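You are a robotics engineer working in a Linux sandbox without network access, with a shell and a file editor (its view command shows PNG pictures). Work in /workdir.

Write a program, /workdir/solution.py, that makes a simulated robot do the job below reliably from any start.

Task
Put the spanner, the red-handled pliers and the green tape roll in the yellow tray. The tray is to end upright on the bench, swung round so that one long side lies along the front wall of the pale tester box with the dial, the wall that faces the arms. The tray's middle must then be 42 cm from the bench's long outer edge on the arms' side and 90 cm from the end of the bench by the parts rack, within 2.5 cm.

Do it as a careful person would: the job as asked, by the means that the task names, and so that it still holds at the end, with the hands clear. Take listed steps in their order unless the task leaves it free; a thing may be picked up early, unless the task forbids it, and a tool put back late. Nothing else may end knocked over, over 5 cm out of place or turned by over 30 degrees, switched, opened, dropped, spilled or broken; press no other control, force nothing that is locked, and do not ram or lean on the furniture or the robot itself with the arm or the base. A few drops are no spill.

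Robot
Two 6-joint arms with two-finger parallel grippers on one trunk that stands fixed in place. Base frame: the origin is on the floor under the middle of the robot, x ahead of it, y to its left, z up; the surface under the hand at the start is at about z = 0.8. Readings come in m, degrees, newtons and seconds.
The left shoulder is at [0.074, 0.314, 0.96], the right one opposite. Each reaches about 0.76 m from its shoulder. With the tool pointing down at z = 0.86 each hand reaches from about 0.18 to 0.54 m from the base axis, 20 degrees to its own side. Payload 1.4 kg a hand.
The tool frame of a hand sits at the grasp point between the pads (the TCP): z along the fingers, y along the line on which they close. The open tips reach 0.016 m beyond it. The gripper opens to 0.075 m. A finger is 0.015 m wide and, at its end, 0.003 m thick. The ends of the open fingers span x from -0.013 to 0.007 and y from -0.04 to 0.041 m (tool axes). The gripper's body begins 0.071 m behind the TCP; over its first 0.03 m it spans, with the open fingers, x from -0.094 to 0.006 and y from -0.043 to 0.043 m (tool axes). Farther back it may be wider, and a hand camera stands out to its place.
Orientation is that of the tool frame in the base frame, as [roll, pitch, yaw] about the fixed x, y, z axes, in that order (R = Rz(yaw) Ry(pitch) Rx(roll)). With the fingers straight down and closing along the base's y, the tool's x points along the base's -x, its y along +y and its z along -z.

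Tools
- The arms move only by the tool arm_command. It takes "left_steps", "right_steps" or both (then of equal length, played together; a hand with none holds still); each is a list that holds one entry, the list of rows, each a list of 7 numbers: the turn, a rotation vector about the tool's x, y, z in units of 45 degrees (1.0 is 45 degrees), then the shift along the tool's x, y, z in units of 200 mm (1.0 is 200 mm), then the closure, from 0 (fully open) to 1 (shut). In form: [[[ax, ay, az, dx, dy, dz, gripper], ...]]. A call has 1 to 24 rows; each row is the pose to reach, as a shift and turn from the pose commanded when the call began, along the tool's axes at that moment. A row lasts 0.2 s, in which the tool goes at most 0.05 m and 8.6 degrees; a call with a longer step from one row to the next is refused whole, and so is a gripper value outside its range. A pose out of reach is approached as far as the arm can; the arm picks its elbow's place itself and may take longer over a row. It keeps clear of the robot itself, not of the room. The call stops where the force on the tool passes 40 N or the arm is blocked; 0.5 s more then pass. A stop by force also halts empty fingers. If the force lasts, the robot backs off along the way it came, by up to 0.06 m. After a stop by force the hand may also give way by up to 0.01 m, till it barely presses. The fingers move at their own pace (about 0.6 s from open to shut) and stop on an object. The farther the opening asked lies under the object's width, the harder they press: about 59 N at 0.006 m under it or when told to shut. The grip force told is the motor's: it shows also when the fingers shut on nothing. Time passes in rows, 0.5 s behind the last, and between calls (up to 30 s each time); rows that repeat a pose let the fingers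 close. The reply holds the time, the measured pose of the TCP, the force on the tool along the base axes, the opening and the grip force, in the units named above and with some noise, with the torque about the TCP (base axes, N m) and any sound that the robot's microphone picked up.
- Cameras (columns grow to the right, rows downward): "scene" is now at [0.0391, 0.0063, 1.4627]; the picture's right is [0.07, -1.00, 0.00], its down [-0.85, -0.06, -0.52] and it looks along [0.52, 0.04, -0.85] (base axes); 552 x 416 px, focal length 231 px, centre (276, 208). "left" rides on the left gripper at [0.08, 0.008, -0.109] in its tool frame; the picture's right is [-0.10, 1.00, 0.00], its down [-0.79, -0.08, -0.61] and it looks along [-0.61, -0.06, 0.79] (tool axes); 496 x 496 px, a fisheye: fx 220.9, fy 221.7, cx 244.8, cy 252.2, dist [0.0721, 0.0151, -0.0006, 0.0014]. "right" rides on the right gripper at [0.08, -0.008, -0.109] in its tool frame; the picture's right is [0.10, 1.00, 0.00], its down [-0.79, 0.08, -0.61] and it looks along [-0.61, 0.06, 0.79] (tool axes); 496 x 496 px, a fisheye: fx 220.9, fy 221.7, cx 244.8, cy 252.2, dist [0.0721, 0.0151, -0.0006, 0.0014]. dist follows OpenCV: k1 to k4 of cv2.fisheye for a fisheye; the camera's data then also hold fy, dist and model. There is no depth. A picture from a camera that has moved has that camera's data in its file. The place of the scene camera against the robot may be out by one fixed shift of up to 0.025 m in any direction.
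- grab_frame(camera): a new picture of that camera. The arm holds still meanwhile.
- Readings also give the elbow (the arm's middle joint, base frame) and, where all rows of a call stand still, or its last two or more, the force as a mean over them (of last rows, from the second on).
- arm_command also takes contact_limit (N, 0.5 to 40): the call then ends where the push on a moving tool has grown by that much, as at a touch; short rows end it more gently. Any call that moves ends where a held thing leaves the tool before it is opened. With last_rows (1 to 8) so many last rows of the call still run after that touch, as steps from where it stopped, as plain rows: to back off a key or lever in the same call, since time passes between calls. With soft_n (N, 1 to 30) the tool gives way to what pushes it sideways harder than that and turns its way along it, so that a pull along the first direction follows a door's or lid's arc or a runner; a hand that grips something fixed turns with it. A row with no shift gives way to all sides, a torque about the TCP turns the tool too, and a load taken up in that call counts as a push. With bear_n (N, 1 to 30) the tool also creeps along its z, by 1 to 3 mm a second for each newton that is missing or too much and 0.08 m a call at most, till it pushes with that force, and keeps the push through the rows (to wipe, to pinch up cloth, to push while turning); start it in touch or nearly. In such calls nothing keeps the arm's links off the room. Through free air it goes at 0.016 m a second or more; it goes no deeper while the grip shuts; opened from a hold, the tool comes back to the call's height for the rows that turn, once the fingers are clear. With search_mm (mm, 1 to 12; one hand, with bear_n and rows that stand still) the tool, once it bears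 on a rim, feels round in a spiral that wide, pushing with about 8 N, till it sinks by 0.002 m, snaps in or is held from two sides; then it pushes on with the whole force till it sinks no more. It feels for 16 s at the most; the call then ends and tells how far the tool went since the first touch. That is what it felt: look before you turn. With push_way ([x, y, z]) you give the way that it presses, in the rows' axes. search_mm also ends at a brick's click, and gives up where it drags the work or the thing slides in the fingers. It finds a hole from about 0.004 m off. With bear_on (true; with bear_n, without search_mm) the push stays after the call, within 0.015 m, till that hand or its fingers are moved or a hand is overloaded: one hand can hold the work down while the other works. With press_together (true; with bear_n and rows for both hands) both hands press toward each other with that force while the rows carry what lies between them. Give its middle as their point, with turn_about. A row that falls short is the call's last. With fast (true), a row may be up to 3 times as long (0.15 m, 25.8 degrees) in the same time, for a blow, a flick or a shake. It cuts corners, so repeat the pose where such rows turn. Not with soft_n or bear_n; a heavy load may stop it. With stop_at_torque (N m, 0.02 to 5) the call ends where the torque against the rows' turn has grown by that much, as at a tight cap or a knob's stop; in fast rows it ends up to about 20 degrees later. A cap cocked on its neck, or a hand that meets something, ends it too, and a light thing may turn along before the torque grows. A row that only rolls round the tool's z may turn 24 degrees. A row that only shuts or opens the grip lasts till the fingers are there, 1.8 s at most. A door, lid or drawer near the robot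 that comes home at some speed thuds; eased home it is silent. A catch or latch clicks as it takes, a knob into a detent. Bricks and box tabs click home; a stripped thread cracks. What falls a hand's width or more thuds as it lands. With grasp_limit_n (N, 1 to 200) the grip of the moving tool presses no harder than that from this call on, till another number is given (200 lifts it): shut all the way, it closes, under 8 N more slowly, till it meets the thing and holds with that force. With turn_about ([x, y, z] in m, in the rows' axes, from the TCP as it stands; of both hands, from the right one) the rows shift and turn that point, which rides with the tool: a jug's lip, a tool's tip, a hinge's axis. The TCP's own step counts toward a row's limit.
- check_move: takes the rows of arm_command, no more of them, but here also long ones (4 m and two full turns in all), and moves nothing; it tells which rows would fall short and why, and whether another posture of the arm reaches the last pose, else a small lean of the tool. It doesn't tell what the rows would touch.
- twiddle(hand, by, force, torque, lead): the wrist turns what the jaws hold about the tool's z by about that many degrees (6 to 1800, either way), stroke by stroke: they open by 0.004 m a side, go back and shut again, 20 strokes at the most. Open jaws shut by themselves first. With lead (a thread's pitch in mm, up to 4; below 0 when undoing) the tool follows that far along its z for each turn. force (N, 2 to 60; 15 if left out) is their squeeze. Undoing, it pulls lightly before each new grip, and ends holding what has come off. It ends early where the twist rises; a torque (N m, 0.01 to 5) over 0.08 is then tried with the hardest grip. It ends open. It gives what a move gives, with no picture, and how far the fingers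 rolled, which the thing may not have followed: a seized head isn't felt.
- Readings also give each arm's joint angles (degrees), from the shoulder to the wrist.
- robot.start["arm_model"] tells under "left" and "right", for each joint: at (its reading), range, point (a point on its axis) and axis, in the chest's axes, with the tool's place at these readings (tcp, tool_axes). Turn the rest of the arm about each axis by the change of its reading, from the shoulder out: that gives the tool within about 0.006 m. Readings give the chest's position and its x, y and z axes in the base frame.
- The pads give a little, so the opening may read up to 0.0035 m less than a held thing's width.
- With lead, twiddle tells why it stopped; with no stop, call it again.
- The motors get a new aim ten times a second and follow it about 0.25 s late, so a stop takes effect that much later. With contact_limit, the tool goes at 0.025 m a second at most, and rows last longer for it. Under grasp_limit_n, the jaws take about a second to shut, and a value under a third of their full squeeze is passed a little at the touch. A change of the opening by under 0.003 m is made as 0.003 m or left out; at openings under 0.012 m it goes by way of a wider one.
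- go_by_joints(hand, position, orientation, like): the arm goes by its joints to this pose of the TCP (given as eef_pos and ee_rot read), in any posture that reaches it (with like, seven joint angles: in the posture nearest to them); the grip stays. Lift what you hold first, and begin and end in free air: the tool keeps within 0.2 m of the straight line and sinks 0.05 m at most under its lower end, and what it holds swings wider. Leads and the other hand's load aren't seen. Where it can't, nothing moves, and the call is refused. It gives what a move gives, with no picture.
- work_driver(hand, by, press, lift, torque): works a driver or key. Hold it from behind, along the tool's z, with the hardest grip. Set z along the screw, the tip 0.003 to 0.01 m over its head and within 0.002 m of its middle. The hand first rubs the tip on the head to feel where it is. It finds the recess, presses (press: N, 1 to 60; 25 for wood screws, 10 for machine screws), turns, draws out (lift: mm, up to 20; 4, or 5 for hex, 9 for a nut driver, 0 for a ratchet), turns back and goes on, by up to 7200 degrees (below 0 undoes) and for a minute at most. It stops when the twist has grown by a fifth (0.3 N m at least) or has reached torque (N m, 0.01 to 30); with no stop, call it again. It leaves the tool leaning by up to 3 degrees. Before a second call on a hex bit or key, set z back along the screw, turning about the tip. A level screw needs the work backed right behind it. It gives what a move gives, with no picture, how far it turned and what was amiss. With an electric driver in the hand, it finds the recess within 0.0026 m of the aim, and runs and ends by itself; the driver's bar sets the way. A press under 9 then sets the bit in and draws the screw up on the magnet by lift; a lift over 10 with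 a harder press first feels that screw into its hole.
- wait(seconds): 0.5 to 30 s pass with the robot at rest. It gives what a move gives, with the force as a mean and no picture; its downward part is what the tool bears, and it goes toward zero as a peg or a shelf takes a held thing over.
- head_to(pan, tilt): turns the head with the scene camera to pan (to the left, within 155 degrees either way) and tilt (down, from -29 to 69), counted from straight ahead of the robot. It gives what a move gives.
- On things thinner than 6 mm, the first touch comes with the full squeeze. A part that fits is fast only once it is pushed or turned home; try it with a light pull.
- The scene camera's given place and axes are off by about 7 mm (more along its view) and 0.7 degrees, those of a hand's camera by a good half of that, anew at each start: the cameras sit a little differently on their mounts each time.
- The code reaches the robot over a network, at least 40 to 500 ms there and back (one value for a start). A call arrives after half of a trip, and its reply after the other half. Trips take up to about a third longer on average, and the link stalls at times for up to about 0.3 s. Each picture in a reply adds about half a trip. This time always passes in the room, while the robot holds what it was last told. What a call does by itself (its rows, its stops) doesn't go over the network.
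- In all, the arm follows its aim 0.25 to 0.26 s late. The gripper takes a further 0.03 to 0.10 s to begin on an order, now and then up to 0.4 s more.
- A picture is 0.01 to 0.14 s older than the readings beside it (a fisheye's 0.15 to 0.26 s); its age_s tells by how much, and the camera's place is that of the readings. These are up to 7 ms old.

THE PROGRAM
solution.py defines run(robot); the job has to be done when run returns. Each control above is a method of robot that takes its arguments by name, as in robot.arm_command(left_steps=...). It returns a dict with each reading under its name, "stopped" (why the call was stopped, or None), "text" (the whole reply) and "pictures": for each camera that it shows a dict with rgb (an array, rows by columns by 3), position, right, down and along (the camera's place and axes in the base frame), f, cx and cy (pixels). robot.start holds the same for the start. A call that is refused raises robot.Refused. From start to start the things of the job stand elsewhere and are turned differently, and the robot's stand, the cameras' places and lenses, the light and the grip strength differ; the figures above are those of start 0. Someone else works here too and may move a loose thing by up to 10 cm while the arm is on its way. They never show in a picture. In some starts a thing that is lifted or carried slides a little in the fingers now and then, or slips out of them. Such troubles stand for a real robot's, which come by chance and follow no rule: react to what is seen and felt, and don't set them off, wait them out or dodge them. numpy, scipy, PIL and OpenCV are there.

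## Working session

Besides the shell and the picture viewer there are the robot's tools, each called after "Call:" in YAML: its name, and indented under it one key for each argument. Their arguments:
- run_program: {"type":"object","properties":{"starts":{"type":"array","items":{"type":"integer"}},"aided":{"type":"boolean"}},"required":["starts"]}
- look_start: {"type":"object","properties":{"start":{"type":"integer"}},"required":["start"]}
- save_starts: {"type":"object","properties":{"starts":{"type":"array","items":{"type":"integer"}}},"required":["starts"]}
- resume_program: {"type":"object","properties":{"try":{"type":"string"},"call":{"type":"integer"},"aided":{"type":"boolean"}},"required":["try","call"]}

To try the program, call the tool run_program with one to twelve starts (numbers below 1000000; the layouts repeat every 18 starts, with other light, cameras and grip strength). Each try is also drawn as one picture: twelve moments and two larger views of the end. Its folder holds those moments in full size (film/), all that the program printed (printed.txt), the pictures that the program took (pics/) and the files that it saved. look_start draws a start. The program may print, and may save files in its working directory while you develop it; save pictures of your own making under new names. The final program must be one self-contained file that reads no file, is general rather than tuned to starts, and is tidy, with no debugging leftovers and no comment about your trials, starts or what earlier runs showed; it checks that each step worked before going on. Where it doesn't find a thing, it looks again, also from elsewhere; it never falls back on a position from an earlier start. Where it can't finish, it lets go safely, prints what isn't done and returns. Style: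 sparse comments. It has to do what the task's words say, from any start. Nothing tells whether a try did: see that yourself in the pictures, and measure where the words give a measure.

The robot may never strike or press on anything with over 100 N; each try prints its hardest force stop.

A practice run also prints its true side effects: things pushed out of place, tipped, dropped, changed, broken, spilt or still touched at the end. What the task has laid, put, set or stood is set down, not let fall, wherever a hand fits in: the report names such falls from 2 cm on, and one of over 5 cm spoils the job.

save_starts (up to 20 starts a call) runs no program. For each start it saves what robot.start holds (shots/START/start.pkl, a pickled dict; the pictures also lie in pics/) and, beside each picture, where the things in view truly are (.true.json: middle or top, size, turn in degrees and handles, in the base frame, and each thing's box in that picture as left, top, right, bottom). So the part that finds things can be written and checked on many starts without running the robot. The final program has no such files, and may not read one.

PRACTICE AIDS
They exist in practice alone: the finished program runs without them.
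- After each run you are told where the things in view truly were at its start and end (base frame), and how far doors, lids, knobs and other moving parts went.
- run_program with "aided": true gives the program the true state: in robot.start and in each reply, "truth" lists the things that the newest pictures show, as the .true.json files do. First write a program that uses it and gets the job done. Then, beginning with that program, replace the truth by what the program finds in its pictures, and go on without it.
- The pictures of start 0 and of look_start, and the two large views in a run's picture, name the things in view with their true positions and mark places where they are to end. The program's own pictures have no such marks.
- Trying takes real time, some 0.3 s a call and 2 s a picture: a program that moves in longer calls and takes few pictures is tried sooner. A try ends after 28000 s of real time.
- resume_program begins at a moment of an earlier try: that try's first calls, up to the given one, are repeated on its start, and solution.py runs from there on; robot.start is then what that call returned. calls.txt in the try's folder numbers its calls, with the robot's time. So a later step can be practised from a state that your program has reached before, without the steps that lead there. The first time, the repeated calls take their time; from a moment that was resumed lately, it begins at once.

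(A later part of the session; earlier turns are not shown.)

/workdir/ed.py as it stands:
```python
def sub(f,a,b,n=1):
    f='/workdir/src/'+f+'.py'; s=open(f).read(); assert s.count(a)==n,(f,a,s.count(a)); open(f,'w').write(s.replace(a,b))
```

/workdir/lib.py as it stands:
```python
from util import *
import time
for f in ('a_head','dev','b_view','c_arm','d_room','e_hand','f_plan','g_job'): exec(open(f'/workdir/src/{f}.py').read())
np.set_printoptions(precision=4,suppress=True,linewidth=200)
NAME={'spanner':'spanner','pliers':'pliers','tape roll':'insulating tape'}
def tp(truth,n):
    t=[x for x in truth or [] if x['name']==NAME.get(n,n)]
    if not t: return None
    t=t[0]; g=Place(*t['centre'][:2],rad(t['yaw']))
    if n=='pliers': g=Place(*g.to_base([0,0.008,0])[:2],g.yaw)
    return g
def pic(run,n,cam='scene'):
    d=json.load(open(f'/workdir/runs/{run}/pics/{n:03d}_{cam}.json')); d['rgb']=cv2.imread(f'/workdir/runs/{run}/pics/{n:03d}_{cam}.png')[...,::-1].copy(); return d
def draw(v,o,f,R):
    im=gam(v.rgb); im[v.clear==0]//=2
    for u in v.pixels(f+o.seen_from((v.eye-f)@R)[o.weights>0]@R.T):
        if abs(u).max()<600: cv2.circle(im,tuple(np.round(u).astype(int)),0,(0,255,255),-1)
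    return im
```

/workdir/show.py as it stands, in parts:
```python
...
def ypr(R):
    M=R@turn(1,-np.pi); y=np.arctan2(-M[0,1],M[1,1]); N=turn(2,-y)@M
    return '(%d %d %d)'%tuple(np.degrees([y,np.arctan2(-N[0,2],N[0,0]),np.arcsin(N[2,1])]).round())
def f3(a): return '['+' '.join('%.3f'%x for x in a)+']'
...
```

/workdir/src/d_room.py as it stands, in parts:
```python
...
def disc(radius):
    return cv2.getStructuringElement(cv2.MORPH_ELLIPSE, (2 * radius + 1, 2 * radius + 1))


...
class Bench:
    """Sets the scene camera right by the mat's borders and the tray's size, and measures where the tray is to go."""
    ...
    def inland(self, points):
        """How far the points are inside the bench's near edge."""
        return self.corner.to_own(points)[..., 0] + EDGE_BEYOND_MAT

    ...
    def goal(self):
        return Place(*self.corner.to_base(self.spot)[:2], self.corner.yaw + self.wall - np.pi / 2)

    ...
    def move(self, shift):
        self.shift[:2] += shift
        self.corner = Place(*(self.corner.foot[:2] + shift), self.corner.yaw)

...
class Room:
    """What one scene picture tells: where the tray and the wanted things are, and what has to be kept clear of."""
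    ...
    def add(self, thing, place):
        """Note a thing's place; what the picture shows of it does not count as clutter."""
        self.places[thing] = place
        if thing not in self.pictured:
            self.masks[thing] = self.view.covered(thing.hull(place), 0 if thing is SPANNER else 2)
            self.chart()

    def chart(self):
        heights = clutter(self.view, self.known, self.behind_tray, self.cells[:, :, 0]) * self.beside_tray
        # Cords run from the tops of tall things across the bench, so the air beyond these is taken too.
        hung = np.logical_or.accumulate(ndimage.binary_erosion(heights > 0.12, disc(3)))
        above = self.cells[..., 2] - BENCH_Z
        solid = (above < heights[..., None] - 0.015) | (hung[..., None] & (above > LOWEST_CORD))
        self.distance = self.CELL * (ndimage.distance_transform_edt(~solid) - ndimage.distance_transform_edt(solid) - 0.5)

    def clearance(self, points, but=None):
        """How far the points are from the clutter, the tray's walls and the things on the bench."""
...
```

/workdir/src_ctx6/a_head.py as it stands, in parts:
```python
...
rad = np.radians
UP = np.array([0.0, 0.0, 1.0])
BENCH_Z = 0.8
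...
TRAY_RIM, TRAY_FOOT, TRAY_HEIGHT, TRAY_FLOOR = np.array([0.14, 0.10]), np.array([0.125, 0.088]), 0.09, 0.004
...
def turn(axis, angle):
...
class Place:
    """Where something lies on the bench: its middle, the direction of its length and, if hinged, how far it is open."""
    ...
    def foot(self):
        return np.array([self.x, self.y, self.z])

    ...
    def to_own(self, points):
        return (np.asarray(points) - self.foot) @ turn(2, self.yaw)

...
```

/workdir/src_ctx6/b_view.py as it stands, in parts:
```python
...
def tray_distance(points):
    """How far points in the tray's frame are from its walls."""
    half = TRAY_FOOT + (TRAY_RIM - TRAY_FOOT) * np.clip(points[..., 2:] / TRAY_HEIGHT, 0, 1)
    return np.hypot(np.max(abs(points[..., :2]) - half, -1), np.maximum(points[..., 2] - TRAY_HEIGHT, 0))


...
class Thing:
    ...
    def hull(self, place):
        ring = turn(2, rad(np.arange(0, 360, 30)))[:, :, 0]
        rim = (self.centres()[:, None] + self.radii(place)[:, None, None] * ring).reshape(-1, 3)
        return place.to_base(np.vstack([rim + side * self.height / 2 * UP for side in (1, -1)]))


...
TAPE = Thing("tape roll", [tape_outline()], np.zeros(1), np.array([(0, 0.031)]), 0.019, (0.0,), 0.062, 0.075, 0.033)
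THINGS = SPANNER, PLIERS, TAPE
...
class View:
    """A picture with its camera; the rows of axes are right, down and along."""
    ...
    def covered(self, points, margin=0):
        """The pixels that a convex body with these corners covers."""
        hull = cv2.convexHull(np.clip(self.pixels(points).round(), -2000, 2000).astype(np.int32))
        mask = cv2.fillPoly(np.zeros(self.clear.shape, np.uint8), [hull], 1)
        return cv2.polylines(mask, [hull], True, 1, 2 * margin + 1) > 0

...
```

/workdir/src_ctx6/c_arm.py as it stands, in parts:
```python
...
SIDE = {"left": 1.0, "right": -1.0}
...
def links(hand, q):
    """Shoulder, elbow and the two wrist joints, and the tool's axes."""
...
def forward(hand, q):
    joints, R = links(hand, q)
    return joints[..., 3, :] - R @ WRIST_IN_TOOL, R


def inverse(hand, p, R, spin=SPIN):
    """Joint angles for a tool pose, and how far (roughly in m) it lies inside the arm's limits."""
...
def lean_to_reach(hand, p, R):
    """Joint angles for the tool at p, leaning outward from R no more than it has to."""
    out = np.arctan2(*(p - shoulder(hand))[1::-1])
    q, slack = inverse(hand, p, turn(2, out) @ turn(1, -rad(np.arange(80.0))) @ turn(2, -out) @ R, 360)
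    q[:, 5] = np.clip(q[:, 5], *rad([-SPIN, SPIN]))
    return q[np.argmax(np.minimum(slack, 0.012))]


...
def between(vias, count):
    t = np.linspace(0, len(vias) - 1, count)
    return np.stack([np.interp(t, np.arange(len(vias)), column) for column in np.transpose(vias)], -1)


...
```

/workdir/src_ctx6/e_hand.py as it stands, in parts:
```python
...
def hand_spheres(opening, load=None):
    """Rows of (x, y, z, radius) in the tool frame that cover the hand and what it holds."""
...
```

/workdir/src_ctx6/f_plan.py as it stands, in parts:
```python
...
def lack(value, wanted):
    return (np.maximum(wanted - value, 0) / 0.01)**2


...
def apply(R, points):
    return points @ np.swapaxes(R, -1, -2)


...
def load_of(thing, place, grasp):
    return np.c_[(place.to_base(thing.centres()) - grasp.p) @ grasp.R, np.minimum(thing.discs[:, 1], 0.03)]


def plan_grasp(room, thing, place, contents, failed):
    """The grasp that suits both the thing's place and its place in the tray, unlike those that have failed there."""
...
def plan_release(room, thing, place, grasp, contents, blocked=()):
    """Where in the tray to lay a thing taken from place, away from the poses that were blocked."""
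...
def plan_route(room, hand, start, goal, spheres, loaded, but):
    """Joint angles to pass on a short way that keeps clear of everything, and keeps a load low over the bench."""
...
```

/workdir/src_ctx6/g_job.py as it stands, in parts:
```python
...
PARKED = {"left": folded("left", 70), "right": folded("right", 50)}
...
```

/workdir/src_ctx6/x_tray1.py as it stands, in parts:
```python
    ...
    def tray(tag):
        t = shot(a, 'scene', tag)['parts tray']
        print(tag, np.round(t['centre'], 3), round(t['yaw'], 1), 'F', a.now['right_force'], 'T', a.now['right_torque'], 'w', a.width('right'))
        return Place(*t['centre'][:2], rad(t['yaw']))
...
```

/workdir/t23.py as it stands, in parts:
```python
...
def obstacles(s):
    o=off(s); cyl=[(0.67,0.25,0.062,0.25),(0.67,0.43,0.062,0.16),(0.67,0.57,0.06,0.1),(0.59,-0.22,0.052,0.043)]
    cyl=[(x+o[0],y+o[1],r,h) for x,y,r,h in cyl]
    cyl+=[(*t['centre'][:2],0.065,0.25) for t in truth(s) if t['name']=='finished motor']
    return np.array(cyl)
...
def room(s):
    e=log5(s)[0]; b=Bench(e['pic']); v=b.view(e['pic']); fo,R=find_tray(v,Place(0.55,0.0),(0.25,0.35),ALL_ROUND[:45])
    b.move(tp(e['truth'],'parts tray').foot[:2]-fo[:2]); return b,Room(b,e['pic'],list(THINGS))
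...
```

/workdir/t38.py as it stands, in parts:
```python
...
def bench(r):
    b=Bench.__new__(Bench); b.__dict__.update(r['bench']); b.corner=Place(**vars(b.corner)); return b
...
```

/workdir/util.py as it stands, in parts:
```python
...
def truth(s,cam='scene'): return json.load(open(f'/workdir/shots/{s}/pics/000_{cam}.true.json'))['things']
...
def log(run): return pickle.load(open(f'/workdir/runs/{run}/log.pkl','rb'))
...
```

```bash
cd /workdir && python3 - <<'E'
from ed import sub
sub('d_room','binary_erosion(heights > 0.12, disc(3))','binary_erosion(heights > 0.12, disc(4))')
from util import *
for t in truth(0):
    if t['name'] in ('finished motor','open motor','waiting motor','motor cover','tub at the bench end','cord hank','screw tub','long bolt'): print({k:v for k,v in t.items() if k in('name','centre','size','top_z')})
E
cat > t57.py <<'E'
from show import *
import sys,glob,os
class C: taken=KDTree([[1,1]]); things=set()
def rebuild(run):
    L=log(run); S=[e for e in L if e['tag']=='shot']
    b=Bench(S[0]['pic']); k=[j for j,e in enumerate(L) if e['tag']=='align'][0]; b.move(L[k]['shift'][:2])
    i=[j for j in range(k,len(L)) if L[j]['tag']=='shot' and L[j]['cam']=='scene'][0]
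    return L,b,Room(b,L[i]['pic'],list(THINGS))
CYL={'fin1':(0.375,-0.397,0.07,1.05),'fin2':(0.373,-0.528,0.07,1.05),'tub':(0.59,-0.22,0.048,0.843),'wait':(0.67,0.25,0.07,1.05),'open':(0.67,0.43,0.07,0.955),'cover':(0.67,0.58,0.07,0.91)}
CORD=between([[0.409,-0.395,1.07],[0.47,-0.4,1.01],[0.55,-0.41,0.965],[0.62,-0.42,1.0],[0.64,-0.423,1.04],[0.626,-0.417,1.3]],80)
def true_gap(P,o):
    P=P-[*o,0]; d={k:np.hypot(np.maximum(np.hypot(P[...,0]-c[0],P[...,1]-c[1])-c[2],0),np.maximum(P[...,2]-c[3],0)) for k,c in CYL.items()}
    d['cord']=KDTree(CORD).query(P)[0]-0.005
    return d
def gap(hand,p,R,sp,o):
    joints=links(hand,inverse(hand,p,R)[0])[0]; arm=between(np.eye(4)[1:],9)@joints
    P=np.concatenate([p[...,None,:]+apply(R,sp[:,:3]),arm],-2); r=np.r_[sp[:,3],np.full(9,0.035)]
    d={k:(v-r).min() for k,v in true_gap(P,o).items()}; k=min(d,key=d.get); return d[k],k
def path(hand,q0,vias): return forward(hand,between([q0,*vias],61))
if __name__=='__main__':
  rng=np.random.default_rng(int(sys.argv[1]))
  for run in sys.argv[2:]:
    L,b,r=rebuild(run); o=np.round((b.goal.foot[:2]-[0.697,0.01])/0.05)*0.05
    for th in THINGS:
        if th not in r.places: continue
        p0=r.places[th]; g0=plan_grasp(r,th,p0,C,[]); n=0
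        while n<(8 if th is TAPE else 4):
            a=rng.uniform(0,7); d=rng.uniform(0.05,0.1); pl=Place(p0.x+d*np.cos(a),p0.y+d*np.sin(a),p0.yaw+(0 if th is TAPE else rng.uniform(-.4,.4)),spread=p0.spread)
            H=th.hull(pl); m=min(v.min() for v in true_gap(H,o).values())
            if m<0.005 or m>0.12 and rng.random()<0.9 or b.inland(H).min()<0.01 or r.clearance(H,th).min()<-0.02 or tray_distance(r.tray.to_own(H)).min()<0.005 or np.all(abs(r.tray.to_own(pl.foot)[:2])<TRAY_RIM): continue
            n+=1; r.add(th,pl); g=plan_grasp(r,th,pl,C,[]); h=g.hand; sp=hand_spheres(th.opening)
            q1=lean_to_reach(h,g.p+0.11*UP,g.R); q0=lean_to_reach(h,g0.p+0.1*UP,g0.R) if g0.hand==h else PARKED[h]
            a1=gap(h,*path(h,q0,plan_route(r,h,q0,q1,sp,False,th)),sp,o)
            a2=gap(h,*forward(h,np.array([lean_to_reach(h,g.p+z*UP,g.R) for z in np.arange(0,0.125,0.02)])),sp,o)
            rel=plan_release(r,th,pl,g,C); sl=hand_spheres(th.width,load_of(th,pl,g)); q2=lean_to_reach(h,rel.p+0.13*UP,rel.R)
            a3=gap(h,*path(h,q1,plan_route(r,h,q1,q2,sl,True,th)),sl,o)
            print(run,th.name,f3(pl.foot[:2]-o),'%.0f'%np.degrees(pl.yaw),'room %.3f'%m,h,ypr(g.R),'c%.1f'%g.cost,'in %.3f %s'%a1,'down %.3f %s'%a2,'out %.3f %s'%a3,'<<<' if min(a1[0],a2[0],a3[0])<0.012 else '',flush=True)
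        r.add(th,p0)
E
(timeout 570 python3 t57.py 1 032_start122 032_start123 032_start125 032_start127 032_start129 032_start121 > v/s1.txt 2>&1 &
timeout 570 python3 t57.py 2 032_start126 032_start128 032_start131 032_start132 028_start110 028_start111 > v/s2.txt 2>&1; wait); cat v/s1.txt v/s2.txt | wc -l; grep -h '<<<\|Error' v/s1.txt v/s2.txt
```

```text
{'name': 'long bolt', 'centre': [0.418, -0.347, 0.893], 'size': [0.009, 0.009, 0.15]}
{'name': 'tub at the bench end', 'centre': [0.59, -0.22, 0.821], 'size': [0.104, 0.101, 0.043]}
{'name': 'finished motor', 'centre': [0.375, -0.397, 0.875], 'size': [0.113, 0.113, 0.15]}
{'name': 'long bolt', 'centre': [0.325, -0.354, 0.893], 'size': [0.009, 0.009, 0.15]}
{'name': 'motor cover', 'centre': [0.375, -0.397, 0.996], 'size': [0.113, 0.113, 0.108]}
{'name': 'long bolt', 'centre': [0.32, -0.488, 0.893], 'size': [0.009, 0.009, 0.15]}
{'name': 'finished motor', 'centre': [0.373, -0.528, 0.875], 'size': [0.113, 0.113, 0.15]}
{'name': 'motor cover', 'centre': [0.373, -0.528, 0.996], 'size': [0.113, 0.113, 0.108]}
{'name': 'screw tub', 'centre': [0.611, -0.558, 0.817], 'size': [0.094, 0.092, 0.035]}
192
032_start122 tape roll [0.444 -0.285] 0 room 0.031 right (15 0 0) c1.0 in 0.004 fin1 down 0.004 fin1 out 0.004 fin1 <<<
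032_start122 tape roll [0.472 -0.338] 0 room 0.013 right (15 -10 -14) c24.8 in -0.007 fin1 down -0.008 fin1 out -0.007 fin1 <<<
032_start122 tape roll [0.466 -0.304] 0 room 0.031 right (0 0 0) c4.4 in 0.005 fin1 down 0.005 fin1 out 0.005 fin1 <<<
032_start122 tape roll [0.520 -0.266] 0 room 0.005 right (30 16 -7) c9.2 in 0.007 fin1 down 0.007 fin1 out 0.007 fin1 <<<
032_start123 tape roll [0.336 -0.297] 0 room 0.007 right (-75 40 0) c4.2 in -0.006 fin1 down 0.018 fin1 out 0.008 fin1 <<<
032_start123 tape roll [0.447 -0.300] 0 room 0.020 right (120 -10 7) c3.6 in 0.011 fin1 down 0.012 fin1 out 0.017 fin1 <<<
032_start123 tape roll [0.458 -0.307] 0 room 0.023 right (120 -10 7) c6.4 in -0.018 fin1 down 0.010 fin1 out 0.008 fin1 <<<
032_start125 tape roll [0.413 -0.297] 0 room 0.007 right (-90 40 0) c4.9 in -0.001 fin1 down 0.004 fin1 out 0.004 fin1 <<<
032_start125 tape roll [0.485 -0.323] 0 room 0.032 right (0 16 -14) c10.4 in 0.009 fin1 down 0.009 fin1 out 0.009 fin1 <<<
032_start125 tape roll [0.483 -0.336] 0 room 0.023 right (-105 40 14) c17.9 in -0.008 fin1 down -0.008 fin1 out -0.006 fin1 <<<
032_start127 tape roll [0.453 -0.307] 0 room 0.018 right (120 -10 7) c7.3 in -0.018 fin1 down 0.008 fin1 out 0.006 fin1 <<<
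032_start127 tape roll [0.497 -0.183] 0 room 0.021 right (105 24 -7) c19.8 in 0.010 fin1 down 0.008 tub out 0.062 tub <<<
032_start127 tape roll [0.457 -0.326] 0 room 0.009 right (0 0 -14) c18.5 in 0.012 fin1 down 0.012 fin1 out 0.009 fin1 <<<
032_start129 tape roll [0.395 -0.225] 0 room 0.072 right (-30 0 0) c0.3 in -0.003 fin1 down 0.028 fin1 out 0.034 fin1 <<<
032_start129 tape roll [0.374 -0.223] 0 room 0.073 right (15 0 0) c0.0 in 0.000 fin1 down 0.046 fin1 out 0.052 fin1 <<<
032_start129 tape roll [0.428 -0.216] 0 room 0.083 right (45 16 0) c0.9 in -0.002 fin1 down 0.018 fin1 out 0.018 fin1 <<<
032_start129 tape roll [0.378 -0.217] 0 room 0.079 right (15 0 0) c0.0 in 0.002 fin1 down 0.053 fin1 out 0.058 fin1 <<<
032_start129 tape roll [0.354 -0.236] 0 room 0.062 right (15 0 0) c0.0 in -0.002 fin1 down 0.033 fin1 out 0.039 fin1 <<<
032_start129 tape roll [0.342 -0.229] 0 room 0.070 right (15 0 0) c0.0 in 0.001 fin1 down 0.040 fin1 out 0.046 fin1 <<<
032_start129 tape roll [0.456 -0.257] 0 room 0.061 right (0 8 0) c0.3 in -0.010 fin1 down 0.033 tub out 0.042 fin1 <<<
032_start129 tape roll [0.414 -0.260] 0 room 0.043 right (0 0 0) c0.1 in -0.013 fin1 down 0.016 fin1 out 0.022 fin1 <<<
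032_start121 spanner [0.505 0.407] -164 room 0.011 left (16 16 0) c0.8 in 0.051 open down 0.032 open out 0.011 open <<<
032_start121 pliers [0.552 0.372] 68 room 0.011 left (68 24 -14) c30.5 in 0.023 open down 0.003 open out 0.011 open <<<
032_start121 tape roll [0.466 -0.333] 0 room 0.011 right (-105 40 7) c12.8 in -0.011 fin1 down -0.010 fin1 out -0.008 fin1 <<<
032_start121 tape roll [0.370 -0.254] 0 room 0.042 right (0 0 0) c0.0 in 0.009 fin1 down 0.011 fin1 out 0.018 fin1 <<<
032_start121 tape roll [0.480 -0.347] 0 room 0.015 right (-90 40 -14) c33.4 in 0.003 fin1 down 0.004 fin1 out 0.012 fin1 <<<
032_start126 tape roll [0.500 -0.186] 0 room 0.018 right (-15 0 14) c12.4 in 0.072 fin1 down 0.010 tub out 0.061 tub <<<
032_start131 tape roll [0.385 -0.291] 0 room 0.006 right (30 -10 -7) c2.5 in 0.003 fin1 down 0.003 fin1 out 0.007 fin1 <<<
032_start132 tape roll [0.458 -0.299] 0 room 0.028 right (-90 40 0) c5.8 in 0.008 fin1 down 0.008 fin1 out 0.011 fin1 <<<
032_start132 tape roll [0.469 -0.303] 0 room 0.033 right (0 0 0) c6.5 in 0.007 fin1 down 0.007 fin1 out 0.007 fin1 <<<
032_start132 tape roll [0.494 -0.314] 0 room 0.044 right (0 16 -7) c5.1 in 0.007 fin1 down 0.007 fin1 out 0.007 fin1 <<<
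028_start110 spanner [0.512 0.463] 158 room 0.006 left (-22 16 0) c0.9 in 0.039 open down 0.026 open out 0.006 open <<<
028_start110 tape roll [0.529 -0.158] 0 room 0.009 right (105 16 0) c30.3 in 0.043 fin1 down 0.009 tub out 0.056 tub <<<
028_start110 tape roll [0.461 -0.266] 0 room 0.056 right (120 -10 0) c1.7 in -0.018 fin1 down 0.039 tub out 0.023 fin1 <<<
028_start110 tape roll [0.439 -0.263] 0 room 0.048 right (120 -10 0) c1.7 in -0.018 fin1 down 0.037 fin1 out 0.016 fin1 <<<
028_start111 spanner [0.580 0.303] -93 room 0.010 left (87 0 0) c43.2 in 0.003 wait down -0.007 open out 0.007 wait <<<
028_start111 spanner [0.551 0.278] -122 room 0.033 left (58 0 0) c12.9 in 0.002 wait down -0.002 wait out 0.002 wait <<<
028_start111 tape roll [0.414 -0.281] 0 room 0.022 right (15 -10 0) c2.7 in -0.005 fin1 down 0.014 fin1 out 0.014 fin1 <<<
028_start111 tape roll [0.347 -0.228] 0 room 0.071 right (15 0 0) c0.0 in 0.009 fin1 down 0.041 fin1 out 0.047 fin1 <<<
028_start111 tape roll [0.443 -0.275] 0 room 0.039 right (15 0 0) c0.9 in -0.004 fin1 down 0.014 fin1 out 0.014 fin1 <<<
028_start111 tape roll [0.409 -0.253] 0 room 0.048 right (0 0 0) c0.1 in -0.003 fin1 down 0.020 fin1 out 0.026 fin1 <<<
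028_start111 tape roll [0.349 -0.240] 0 room 0.058 right (15 0 0) c0.0 in 0.004 fin1 down 0.028 fin1 out 0.035 fin1 <<<
028_start111 tape roll [0.420 -0.250] 0 room 0.054 right (0 0 0) c0.4 in -0.000 fin1 down 0.027 fin1 out 0.033 fin1 <<<
028_start111 tape roll [0.410 -0.236] 0 room 0.065 right (30 8 0) c0.4 in 0.005 fin1 down 0.035 fin1 out 0.035 fin1 <<<
028_start111 tape roll [0.431 -0.272] 0 room 0.036 right (15 0 0) c0.7 in -0.004 fin1 down 0.019 fin1 out 0.019 fin1 <<<
```

```bash
cd /workdir && cat > t58.py <<'E'
from show import *
import sys,glob,os
REG={'fin1':(0.375,-0.397,0.07,0.25),'tub':(0.59,-0.22,0.05,0.04),'wait':(0.67,0.25,0.05,0.25),'open':(0.67,0.43,0.06,0.15),'cover':(0.67,0.58,0.06,0.1)}
lo=sys.argv[1]
for d in sorted(glob.glob('runs/0*')):
    run=os.path.basename(d)
    if run<lo or not os.path.exists(d+'/log.pkl') or run[:3] in('026','027','029','030','031'): continue
    L=log(run); S=[e for e in L if e['tag']=='shot' and e['cam']=='scene']
    k=[j for j,e in enumerate(L) if e['tag']=='align']
    if not k: continue
    a=[e for e in L[k[0]:] if e['tag']=='shot' and e['cam']=='scene'][0]; z=S[-1]
    t=[e for e in L[k[0]:] if e['tag']=='tray'][0]['foot']; o=np.round((t[:2]-[0.52,0.02])/0.05)*0.05
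    v=View(a['pic']); A,Z=(cv2.GaussianBlur(np.log(np.float32(e['pic']['rgb'])+15),(0,0),1) for e in (a,z))
    D=A-Z; D=abs(D-np.median(D,(0,1))).max(2)
    out=[]
    for n,(x,y,r,h) in REG.items():
        ring=turn(2,rad(np.arange(0,360,30)))[:,:,0]*r+[x+o[0],y+o[1],0.8]
        m=v.covered(np.vstack([ring+0.02*UP,ring+h*UP])); out.append((n,np.mean(D[m]>0.25)))
    if max(q for n,q in out)>0.06: print(run,' '.join('%s %.2f'%q for q in out),flush=True)
E
timeout 570 python3 t58.py 012
```

```text
012_start0 fin1 0.00 tub 0.00 wait 0.07 open 0.00 cover 0.00
012_start16 fin1 0.00 tub 0.00 wait 0.07 open 0.00 cover 0.00
013_start1 fin1 0.00 tub 0.00 wait 0.13 open 0.00 cover 0.00
013_start13 fin1 0.01 tub 0.00 wait 0.09 open 0.00 cover 0.00
013_start14 fin1 0.00 tub 0.01 wait 0.08 open 0.00 cover 0.00
013_start16 fin1 0.00 tub 0.00 wait 0.13 open 0.00 cover 0.00
013_start17 fin1 0.00 tub 0.03 wait 0.09 open 0.00 cover 0.00
013_start8 fin1 0.00 tub 0.00 wait 0.16 open 0.00 cover 0.00
014_start10 fin1 0.00 tub 0.00 wait 0.11 open 0.00 cover 0.00
014_start12 fin1 0.00 tub 0.00 wait 0.07 open 0.00 cover 0.00
014_start20 fin1 0.00 tub 0.00 wait 0.06 open 0.00 cover 0.00
014_start33 fin1 0.00 tub 0.00 wait 0.11 open 0.00 cover 0.00
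014_start35 fin1 0.00 tub 0.03 wait 0.11 open 0.00 cover 0.00
014_start9 fin1 0.00 tub 0.00 wait 0.07 open 0.00 cover 0.00
015_start21 fin1 0.00 tub 0.01 wait 0.09 open 0.00 cover 0.00
015_start25 fin1 0.00 tub 0.00 wait 0.08 open 0.00 cover 0.00
015_start39 fin1 0.01 tub 0.09 wait 0.09 open 0.00 cover 0.00
015_start41 fin1 0.00 tub 0.08 wait 0.04 open 0.00 cover 0.00
017_start26 fin1 0.00 tub 0.00 wait 0.10 open 0.00 cover 0.00
017_start27 fin1 0.07 tub 0.00 wait 0.05 open 0.00 cover 0.00
017_start28 fin1 0.00 tub 0.00 wait 0.12 open 0.00 cover 0.00
017_start31 fin1 0.00 tub 0.00 wait 0.08 open 0.00 cover 0.00
017_start32 fin1 0.28 tub 0.13 wait 0.04 open 0.00 cover 0.00
017_start83 fin1 0.01 tub 0.00 wait 0.12 open 0.00 cover 0.00
018_start112 fin1 0.00 tub 0.00 wait 0.08 open 0.00 cover 0.00
018_start130 fin1 0.00 tub 0.00 wait 0.10 open 0.00 cover 0.00
018_start148 fin1 0.00 tub 0.00 wait 0.09 open 0.00 cover 0.00
018_start45 fin1 0.00 tub 0.00 wait 0.09 open 0.00 cover 0.00
018_start46 fin1 0.00 tub 0.00 wait 0.12 open 0.00 cover 0.00
018_start48 fin1 0.00 tub 0.08 wait 0.06 open 0.00 cover 0.00
018_start50 fin1 0.00 tub 0.09 wait 0.03 open 0.00 cover 0.00
018_start53 fin1 0.00 tub 0.00 wait 0.12 open 0.00 cover 0.00
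018_start94 fin1 0.00 tub 0.00 wait 0.12 open 0.00 cover 0.00
019_start46 fin1 0.00 tub 0.00 wait 0.12 open 0.00 cover 0.00
020_start46 fin1 0.00 tub 0.00 wait 0.12 open 0.00 cover 0.00
021_start54 fin1 0.00 tub 0.00 wait 0.12 open 0.00 cover 0.00
021_start55 fin1 0.00 tub 0.00 wait 0.09 open 0.00 cover 0.00
021_start56 fin1 0.00 tub 0.02 wait 0.09 open 0.00 cover 0.00
021_start57 fin1 0.00 tub 0.00 wait 0.12 open 0.00 cover 0.00
021_start59 fin1 0.00 tub 0.00 wait 0.08 open 0.00 cover 0.00
021_start62 fin1 0.00 tub 0.00 wait 0.09 open 0.00 cover 0.00
021_start64 fin1 0.00 tub 0.00 wait 0.11 open 0.00 cover 0.00
022_start55 fin1 0.00 tub 0.00 wait 0.10 open 0.00 cover 0.00
023_start66 fin1 0.00 tub 0.00 wait 0.09 open 0.00 cover 0.01
023_start67 fin1 0.00 tub 0.06 wait 0.14 open 0.00 cover 0.00
023_start71 fin1 0.00 tub 0.00 wait 0.10 open 0.00 cover 0.00
023_start72 fin1 0.00 tub 0.00 wait 0.08 open 0.00 cover 0.00
023_start73 fin1 0.00 tub 0.00 wait 0.08 open 0.00 cover 0.00
023_start74 fin1 0.00 tub 0.00 wait 0.07 open 0.00 cover 0.00
023_start75 fin1 0.00 tub 0.00 wait 0.11 open 0.00 cover 0.00
023_start78 fin1 0.00 tub 0.00 wait 0.07 open 0.00 cover 0.00
024_start79 fin1 0.00 tub 0.00 wait 0.12 open 0.00 cover 0.00
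024_start80 fin1 0.00 tub 0.00 wait 0.08 open 0.00 cover 0.00
024_start81 fin1 0.00 tub 0.00 wait 0.08 open 0.00 cover 0.00
024_start82 fin1 0.00 tub 0.00 wait 0.14 open 0.00 cover 0.00
024_start84 fin1 0.00 tub 0.00 wait 0.08 open 0.00 cover 0.00
024_start85 fin1 0.00 tub 0.00 wait 0.14 open 0.00 cover 0.00
024_start87 fin1 0.00 tub 0.00 wait 0.09 open 0.00 cover 0.00
024_start89 fin1 0.00 tub 0.00 wait 0.10 open 0.00 cover 0.00
024_start90 fin1 0.00 tub 0.03 wait 0.08 open 0.00 cover 0.00
024_start91 fin1 0.00 tub 0.01 wait 0.08 open 0.00 cover 0.00
025_start103 fin1 0.03 tub 0.00 wait 0.12 open 0.00 cover 0.00
025_start104 fin1 0.00 tub 0.00 wait 0.11 open 0.00 cover 0.01
025_start93 fin1 0.00 tub 0.00 wait 0.09 open 0.00 cover 0.01
025_start95 fin1 0.00 tub 0.00 wait 0.09 open 0.00 cover 0.00
025_start96 fin1 0.08 tub 0.00 wait 0.02 open 0.00 cover 0.00
025_start97 fin1 0.00 tub 0.00 wait 0.11 open 0.00 cover 0.00
025_start98 fin1 0.00 tub 0.00 wait 0.09 open 0.00 cover 0.00
025_start99 fin1 0.01 tub 0.00 wait 0.09 open 0.00 cover 0.00
028_start105 fin1 0.00 tub 0.00 wait 0.09 open 0.00 cover 0.01
028_start107 fin1 0.00 tub 0.06 wait 0.07 open 0.00 cover 0.00
028_start108 fin1 0.00 tub 0.00 wait 0.09 open 0.00 cover 0.00
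028_start109 fin1 0.00 tub 0.00 wait 0.10 open 0.00 cover 0.00
028_start110 fin1 0.00 tub 0.01 wait 0.08 open 0.00 cover 0.01
028_start111 fin1 0.00 tub 0.01 wait 0.08 open 0.29 cover 0.00
028_start113 fin1 0.00 tub 0.03 wait 0.10 open 0.00 cover 0.00
028_start114 fin1 0.05 tub 0.00 wait 0.08 open 0.00 cover 0.00
028_start116 fin1 0.00 tub 0.00 wait 0.11 open 0.00 cover 0.00
028_start117 fin1 0.00 tub 0.04 wait 0.09 open 0.00 cover 0.00
028_start118 fin1 0.00 tub 0.00 wait 0.11 open 0.00 cover 0.00
032_start121 fin1 0.00 tub 0.00 wait 0.13 open 0.00 cover 0.00
032_start122 fin1 0.50 tub 0.00 wait 0.10 open 0.00 cover 0.00
032_start123 fin1 0.00 tub 0.07 wait 0.09 open 0.00 cover 0.00
032_start125 fin1 0.00 tub 0.00 wait 0.09 open 0.00 cover 0.00
032_start126 fin1 0.00 tub 0.00 wait 0.07 open 0.00 cover 0.00
032_start127 fin1 0.00 tub 0.00 wait 0.09 open 0.00 cover 0.00
032_start128 fin1 0.00 tub 0.00 wait 0.11 open 0.00 cover 0.00
032_start129 fin1 0.00 tub 0.00 wait 0.10 open 0.00 cover 0.00
032_start131 fin1 0.00 tub 0.02 wait 0.07 open 0.00 cover 0.00
032_start132 fin1 0.00 tub 0.00 wait 0.08 open 0.00 cover 0.00
032_start133 fin1 0.00 tub 0.00 wait 0.11 open 0.00 cover 0.00
```

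```bash
cd /workdir && python3 - <<'E'
s=open('t57.py').read()
old=s[s.index("CYL={"):s.index("CORD=")]
new='''CYL={'fin1':(0.375,-0.397,0.057,1.05),'fin2':(0.373,-0.528,0.065,1.05),'tub':(0.59,-0.22,0.052,0.843),'wait':(0.67,0.25,0.057,1.05),'open':(0.67,0.43,0.06,0.955),'cover':(0.67,0.58,0.07,0.91)}
for k,c in enumerate(((0.418,-0.347),(0.325,-0.354),(0.332,-0.447),(0.425,-0.44),(0.623,0.297),(0.623,0.203))): CYL['bolt%d'%k]=(*c,0.009,0.975)
'''
s=s.replace(old,new)
s=s.replace("d={k:(v-r).min() for k,v in true_gap(P,o).items()}; k=min(d,key=d.get); return d[k],k",
"D={k:(v-r) for k,v in true_gap(P,o).items()}; k=min(D,key=lambda k:D[k].min()); j=np.unravel_index(D[k].argmin(),D[k].shape); return D[k].min(),k+'(t%d s%d z%.2f map%.3f)'%(j[0],j[1],P[j][2],ROOM[0].clearance(P[j][None],ROOM[1])[0]-r[j[1]])")
s=s.replace("        p0=r.places[th];","        ROOM=r,th; p0=r.places[th];")
s=s.replace("<0.012 else","<0.01 else")
open('t57.py','w').write(s)
E
(timeout 570 python3 t57.py 1 032_start122 032_start123 032_start125 032_start127 032_start129 032_start121 > v/s1.txt 2>&1 &
timeout 570 python3 t57.py 2 032_start126 032_start128 032_start131 032_start132 028_start110 028_start111 > v/s2.txt 2>&1; wait); cat v/s1.txt v/s2.txt | wc -l; grep -h '<<<\|Error' v/s1.txt v/s2.txt | cut -c10-
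```

```text
192
122 pliers [0.522 0.306] 193 room 0.010 left (13 24 0) c2.1 in 0.030 wait(t40 s27 z1.01 map0.021) down 0.030 wait(t6 s27 z1.02 map0.021) out 0.009 bolt4(t0 s41 z0.92 map0.018) <<<
122 tape roll [0.509 -0.178] 0 room 0.009 right (-45 8 7) c20.5 in 0.048 bolt0(t0 s24 z0.97 map0.057) down 0.007 tub(t0 s2 z0.84 map0.005) out 0.056 tub(t0 s41 z0.92 map0.014) <<<
122 tape roll [0.472 -0.338] 0 room 0.016 right (15 -10 -14) c24.8 in 0.006 fin1(t40 s38 z1.05 map0.004) down 0.000 bolt0(t0 s38 z0.94 map0.004) out 0.006 fin1(t0 s38 z1.05 map0.004) <<<
122 tape roll [0.509 -0.290] 0 room 0.024 right (-105 16 7) c4.6 in 0.019 bolt0(t39 s27 z1.00 map0.018) down 0.009 bolt0(t3 s27 z0.95 map0.019) out 0.022 bolt0(t0 s27 z1.00 map0.020) <<<
123 tape roll [0.458 -0.307] 0 room 0.019 right (120 -10 7) c6.4 in -0.018 fin1(t26 s38 z1.05 map-0.016) down 0.008 bolt0(t1 s0 z0.83 map0.015) out 0.013 bolt0(t0 s0 z0.92 map0.019) <<<
125 tape roll [0.520 -0.301] 0 room 0.025 right (0 40 0) c7.9 in 0.022 fin1(t40 s38 z0.96 map0.027) down 0.006 bolt0(t0 s48 z0.99 map0.021) out 0.021 fin1(t10 s38 z0.97 map0.028) <<<
125 tape roll [0.461 -0.321] 0 room 0.010 right (-105 40 0) c7.7 in 0.011 bolt0(t40 s23 z0.98 map0.028) down 0.004 bolt0(t0 s27 z0.91 map0.020) out 0.010 bolt0(t0 s23 z0.98 map0.026) <<<
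125 tape roll [0.482 -0.329] 0 room 0.029 right (-105 40 7) c13.2 in 0.009 bolt0(t40 s23 z0.98 map0.023) down -0.001 bolt0(t2 s27 z0.94 map0.016) out 0.011 bolt0(t0 s23 z0.98 map0.022) <<<
129 spanner [0.591 0.385] -85 room 0.007 left (-85 0 0) c66.7 in 0.000 bolt4(t60 s9 z0.99 map0.012) down -0.013 bolt4(t1 s17 z0.92 map-0.000) out 0.004 bolt4(t0 s9 z0.98 map0.018) <<<
129 tape roll [0.443 -0.250] 0 room 0.061 right (0 8 0) c0.3 in 0.004 fin1(t27 s27 z1.00 map0.009) down 0.030 bolt0(t1 s24 z0.89 map0.044) out 0.037 bolt0(t0 s24 z0.98 map0.050) <<<
129 tape roll [0.459 -0.296] 0 room 0.026 right (15 0 -7) c2.6 in -0.003 fin1(t26 s27 z1.01 map0.002) down 0.019 fin1(t0 s38 z0.93 map0.024) out 0.019 fin1(t0 s38 z1.04 map0.024) <<<
129 tape roll [0.419 -0.288] 0 room 0.019 right (30 -10 -7) c2.7 in 0.000 fin1(t26 s27 z1.01 map0.005) down 0.019 bolt0(t1 s18 z0.83 map0.025) out 0.020 fin1(t0 s38 z1.05 map0.023) <<<
129 tape roll [0.435 -0.293] 0 room 0.018 right (15 -10 0) c2.2 in -0.004 fin1(t27 s27 z1.01 map-0.000) down 0.013 fin1(t5 s38 z1.04 map0.018) out 0.014 fin1(t0 s38 z1.05 map0.018) <<<
129 tape roll [0.350 -0.241] 0 room 0.070 right (15 0 0) c0.0 in 0.009 fin1(t28 s27 z1.00 map0.012) down 0.041 fin1(t0 s24 z0.87 map0.044) out 0.047 fin1(t0 s24 z0.98 map0.052) <<<
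129 tape roll [0.422 -0.282] 0 room 0.025 right (15 -10 0) c1.2 in -0.002 fin1(t27 s27 z1.01 map0.002) down 0.014 bolt0(t6 s21 z0.97 map0.025) out 0.019 bolt0(t11 s21 z0.98 map0.031) <<<
121 pliers [0.561 0.344] 86 room 0.030 left (86 0 -14) c80.6 in 0.020 open(t60 s23 z0.97 map-0.000) down 0.001 open(t1 s27 z0.91 map-0.006) out 0.028 bolt4(t0 s41 z0.92 map0.000) <<<
121 tape roll [0.479 -0.325] 0 room 0.025 right (-105 40 7) c9.4 in 0.006 bolt0(t35 s23 z0.98 map0.020) down 0.002 bolt0(t0 s27 z0.90 map0.019) out 0.011 bolt0(t0 s23 z0.98 map0.024) <<<
121 tape roll [0.523 -0.299] 0 room 0.021 right (0 40 0) c6.7 in 0.023 bolt0(t0 s19 z0.93 map0.034) down 0.009 bolt0(t0 s48 z0.99 map0.023) out 0.024 fin1(t0 s38 z0.96 map0.028) <<<
121 tape roll [0.467 -0.362] 0 room 0.011 right (-105 40 14) c105.3 in -0.013 fin1(t35 s27 z1.01 map-0.031) down -0.014 bolt0(t2 s35 z0.97 map-0.004) out -0.013 fin1(t0 s27 z1.01 map-0.024) <<<
128 tape roll [0.504 -0.168] 0 room 0.017 right (105 24 -7) c21.2 in 0.030 bolt0(t35 s38 z1.00 map0.020) down 0.008 tub(t0 s21 z0.85 map0.004) out 0.060 tub(t0 s41 z0.92 map0.011) <<<
131 spanner [0.561 0.443] -118 room 0.021 left (62 32 0) c13.3 in 0.038 open(t60 s23 z0.98 map0.023) down 0.018 open(t0 s27 z0.90 map0.011) out 0.008 wait(t29 s41 z0.92 map-0.012) <<<
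131 tape roll [0.499 -0.188] 0 room 0.014 right (105 24 -14) c22.3 in 0.004 fin1(t33 s38 z1.00 map0.014) down 0.005 tub(t0 s19 z0.84 map0.009) out 0.059 tub(t0 s41 z0.92 map0.014) <<<
132 tape roll [0.458 -0.319] 0 room 0.009 right (-105 40 0) c9.9 in 0.012 fin1(t37 s27 z1.01 map0.007) down 0.007 bolt0(t1 s27 z0.93 map0.012) out 0.009 bolt0(t0 s41 z0.92 map0.006) <<<
110 tape roll [0.445 -0.258] 0 room 0.054 right (120 -10 0) c1.3 in -0.004 fin1(t35 s38 z1.04 map-0.011) down 0.041 bolt0(t1 s38 z0.96 map0.031) out 0.035 fin1(t23 s38 z1.05 map0.013) <<<
110 tape roll [0.509 -0.167] 0 room 0.014 right (75 24 -14) c19.6 in 0.043 bolt0(t0 s27 z0.98 map0.038) down 0.002 tub(t0 s19 z0.84 map0.009) out 0.055 bolt0(t0 s38 z1.00 map0.043) <<<
110 tape roll [0.466 -0.265] 0 room 0.049 right (120 -10 0) c1.9 in -0.005 fin1(t35 s38 z1.04 map-0.019) down 0.031 tub(t0 s21 z0.85 map0.046) out 0.053 bolt0(t0 s3 z0.96 map0.049) <<<
111 tape roll [0.411 -0.276] 0 room 0.032 right (15 -10 0) c1.7 in 0.009 fin1(t28 s27 z1.01 map0.003) down 0.013 bolt0(t0 s24 z0.87 map0.019) out 0.019 bolt0(t0 s24 z0.98 map0.024) <<<
111 tape roll [0.457 -0.294] 0 room 0.026 right (120 -10 0) c2.1 in -0.014 fin1(t37 s38 z1.05 map-0.035) down 0.019 bolt0(t2 s1 z0.87 map0.026) out 0.023 bolt0(t0 s1 z0.94 map0.030) <<<
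111 tape roll [0.442 -0.298] 0 room 0.015 right (15 -10 -7) c3.6 in 0.006 bolt0(t37 s18 z0.93 map0.013) down 0.020 tub(t0 s9 z0.86 map0.018) out 0.016 bolt0(t0 s41 z0.92 map0.022) <<<
111 tape roll [0.436 -0.276] 0 room 0.035 right (15 0 0) c1.1 in 0.008 fin1(t27 s27 z1.01 map0.003) down 0.022 bolt0(t4 s24 z0.95 map0.026) out 0.025 bolt0(t0 s24 z0.98 map0.030) <<<
111 tape roll [0.450 -0.286] 0 room 0.029 right (120 -10 0) c1.4 in 0.001 fin1(t31 s18 z0.97 map-0.001) down 0.027 bolt0(t0 s1 z0.83 map0.031) out 0.030 bolt0(t0 s1 z0.94 map0.037) <<<
```

```bash
cd /workdir && python3 - <<'E'
from ed import sub
sub('f_plan','''        spots = [np.array([*(p[:2] - back * turn(2, q[0])[:2, 0]), z]) for back in (0, 0.06) for z in (0.96, 1.0, 1.06, 1.14)]
''','''        shifts = np.array([(0, 0), (-0.06, 0), (0, -0.09 * SIDE[hand])]) @ turn(2, q[0])[:2, :2].T
        spots = [np.array([*(p[:2] + shift), z]) for shift in shifts for z in (0.96, 1.0, 1.06, 1.14)]
''')
sub('f_plan','''        risk = lack(gap, 0.045) + loaded * (0.1 * lack(room.bench.inland(p), 0.1) + 0.02 * lack(BENCH_Z + 0.15, p[:, 2]))
''','''        risk = lack(gap, 0.045) + 10 * lack(gap, 0.02)
        risk += loaded * (0.1 * lack(room.bench.inland(p), 0.1) + 0.02 * lack(BENCH_Z + 0.15, p[:, 2]))
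''')
E
(timeout 570 python3 t57.py 1 032_start122 032_start123 032_start125 032_start127 032_start129 032_start121 > v/s1.txt 2>&1 &
timeout 570 python3 t57.py 2 032_start126 032_start128 032_start131 032_start132 028_start110 028_start111 > v/s2.txt 2>&1; wait); cat v/s1.txt v/s2.txt | wc -l; grep -h '<<<\|Error' v/s1.txt v/s2.txt | cut -c10- | sed 's/([^)]*map/(/g'
```

```text
192
122 pliers [0.522 0.306] 193 room 0.010 left (13 24 0) c2.1 in 0.030 wait(0.021) down 0.030 wait(0.021) out 0.009 bolt4(0.018) <<<
122 tape roll [0.509 -0.178] 0 room 0.009 right (-45 8 7) c20.5 in 0.048 bolt0(0.057) down 0.007 tub(0.005) out 0.056 tub(0.014) <<<
122 tape roll [0.472 -0.338] 0 room 0.016 right (15 -10 -14) c24.8 in 0.006 fin1(0.004) down 0.000 bolt0(0.004) out 0.006 fin1(0.004) <<<
122 tape roll [0.509 -0.290] 0 room 0.024 right (-105 16 7) c4.6 in 0.019 bolt0(0.019) down 0.009 bolt0(0.019) out 0.022 bolt0(0.020) <<<
123 tape roll [0.458 -0.307] 0 room 0.019 right (120 -10 7) c6.4 in 0.008 bolt0(0.015) down 0.008 bolt0(0.015) out 0.013 bolt0(0.019) <<<
125 tape roll [0.520 -0.301] 0 room 0.025 right (0 40 0) c7.9 in 0.022 fin1(0.027) down 0.006 bolt0(0.021) out 0.022 fin1(0.027) <<<
125 tape roll [0.461 -0.321] 0 room 0.010 right (-105 40 0) c7.7 in 0.011 bolt0(0.028) down 0.004 bolt0(0.020) out 0.010 bolt0(0.026) <<<
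125 tape roll [0.482 -0.329] 0 room 0.029 right (-105 40 7) c13.2 in 0.009 bolt0(0.023) down -0.001 bolt0(0.016) out 0.011 bolt0(0.022) <<<
129 spanner [0.591 0.385] -85 room 0.007 left (-85 0 0) c66.7 in 0.000 bolt4(0.012) down -0.013 bolt4(-0.000) out 0.004 bolt4(0.018) <<<
121 pliers [0.561 0.344] 86 room 0.030 left (86 0 -14) c80.6 in 0.020 open(-0.000) down 0.001 open(-0.006) out 0.028 bolt4(0.000) <<<
121 tape roll [0.479 -0.325] 0 room 0.025 right (-105 40 7) c9.4 in 0.010 bolt0(0.026) down 0.002 bolt0(0.019) out 0.011 bolt0(0.024) <<<
121 tape roll [0.523 -0.299] 0 room 0.021 right (0 40 0) c6.7 in 0.023 bolt0(0.034) down 0.009 bolt0(0.023) out 0.024 fin1(0.028) <<<
121 tape roll [0.467 -0.362] 0 room 0.011 right (-105 40 14) c105.3 in -0.013 fin1(-0.007) down -0.014 bolt0(-0.004) out -0.013 fin1(-0.024) <<<
128 tape roll [0.504 -0.168] 0 room 0.017 right (105 24 -7) c21.2 in 0.034 bolt0(0.035) down 0.008 tub(0.004) out 0.060 tub(0.011) <<<
131 tape roll [0.499 -0.188] 0 room 0.014 right (105 24 -14) c22.3 in 0.026 bolt0(0.035) down 0.005 tub(0.009) out 0.059 tub(0.014) <<<
132 tape roll [0.458 -0.319] 0 room 0.009 right (-105 40 0) c9.9 in 0.014 fin1(0.012) down 0.007 bolt0(0.012) out 0.009 bolt0(0.006) <<<
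110 tape roll [0.509 -0.167] 0 room 0.014 right (75 24 -14) c19.6 in 0.043 bolt0(0.038) down 0.002 tub(0.009) out 0.055 bolt0(0.043) <<<
```

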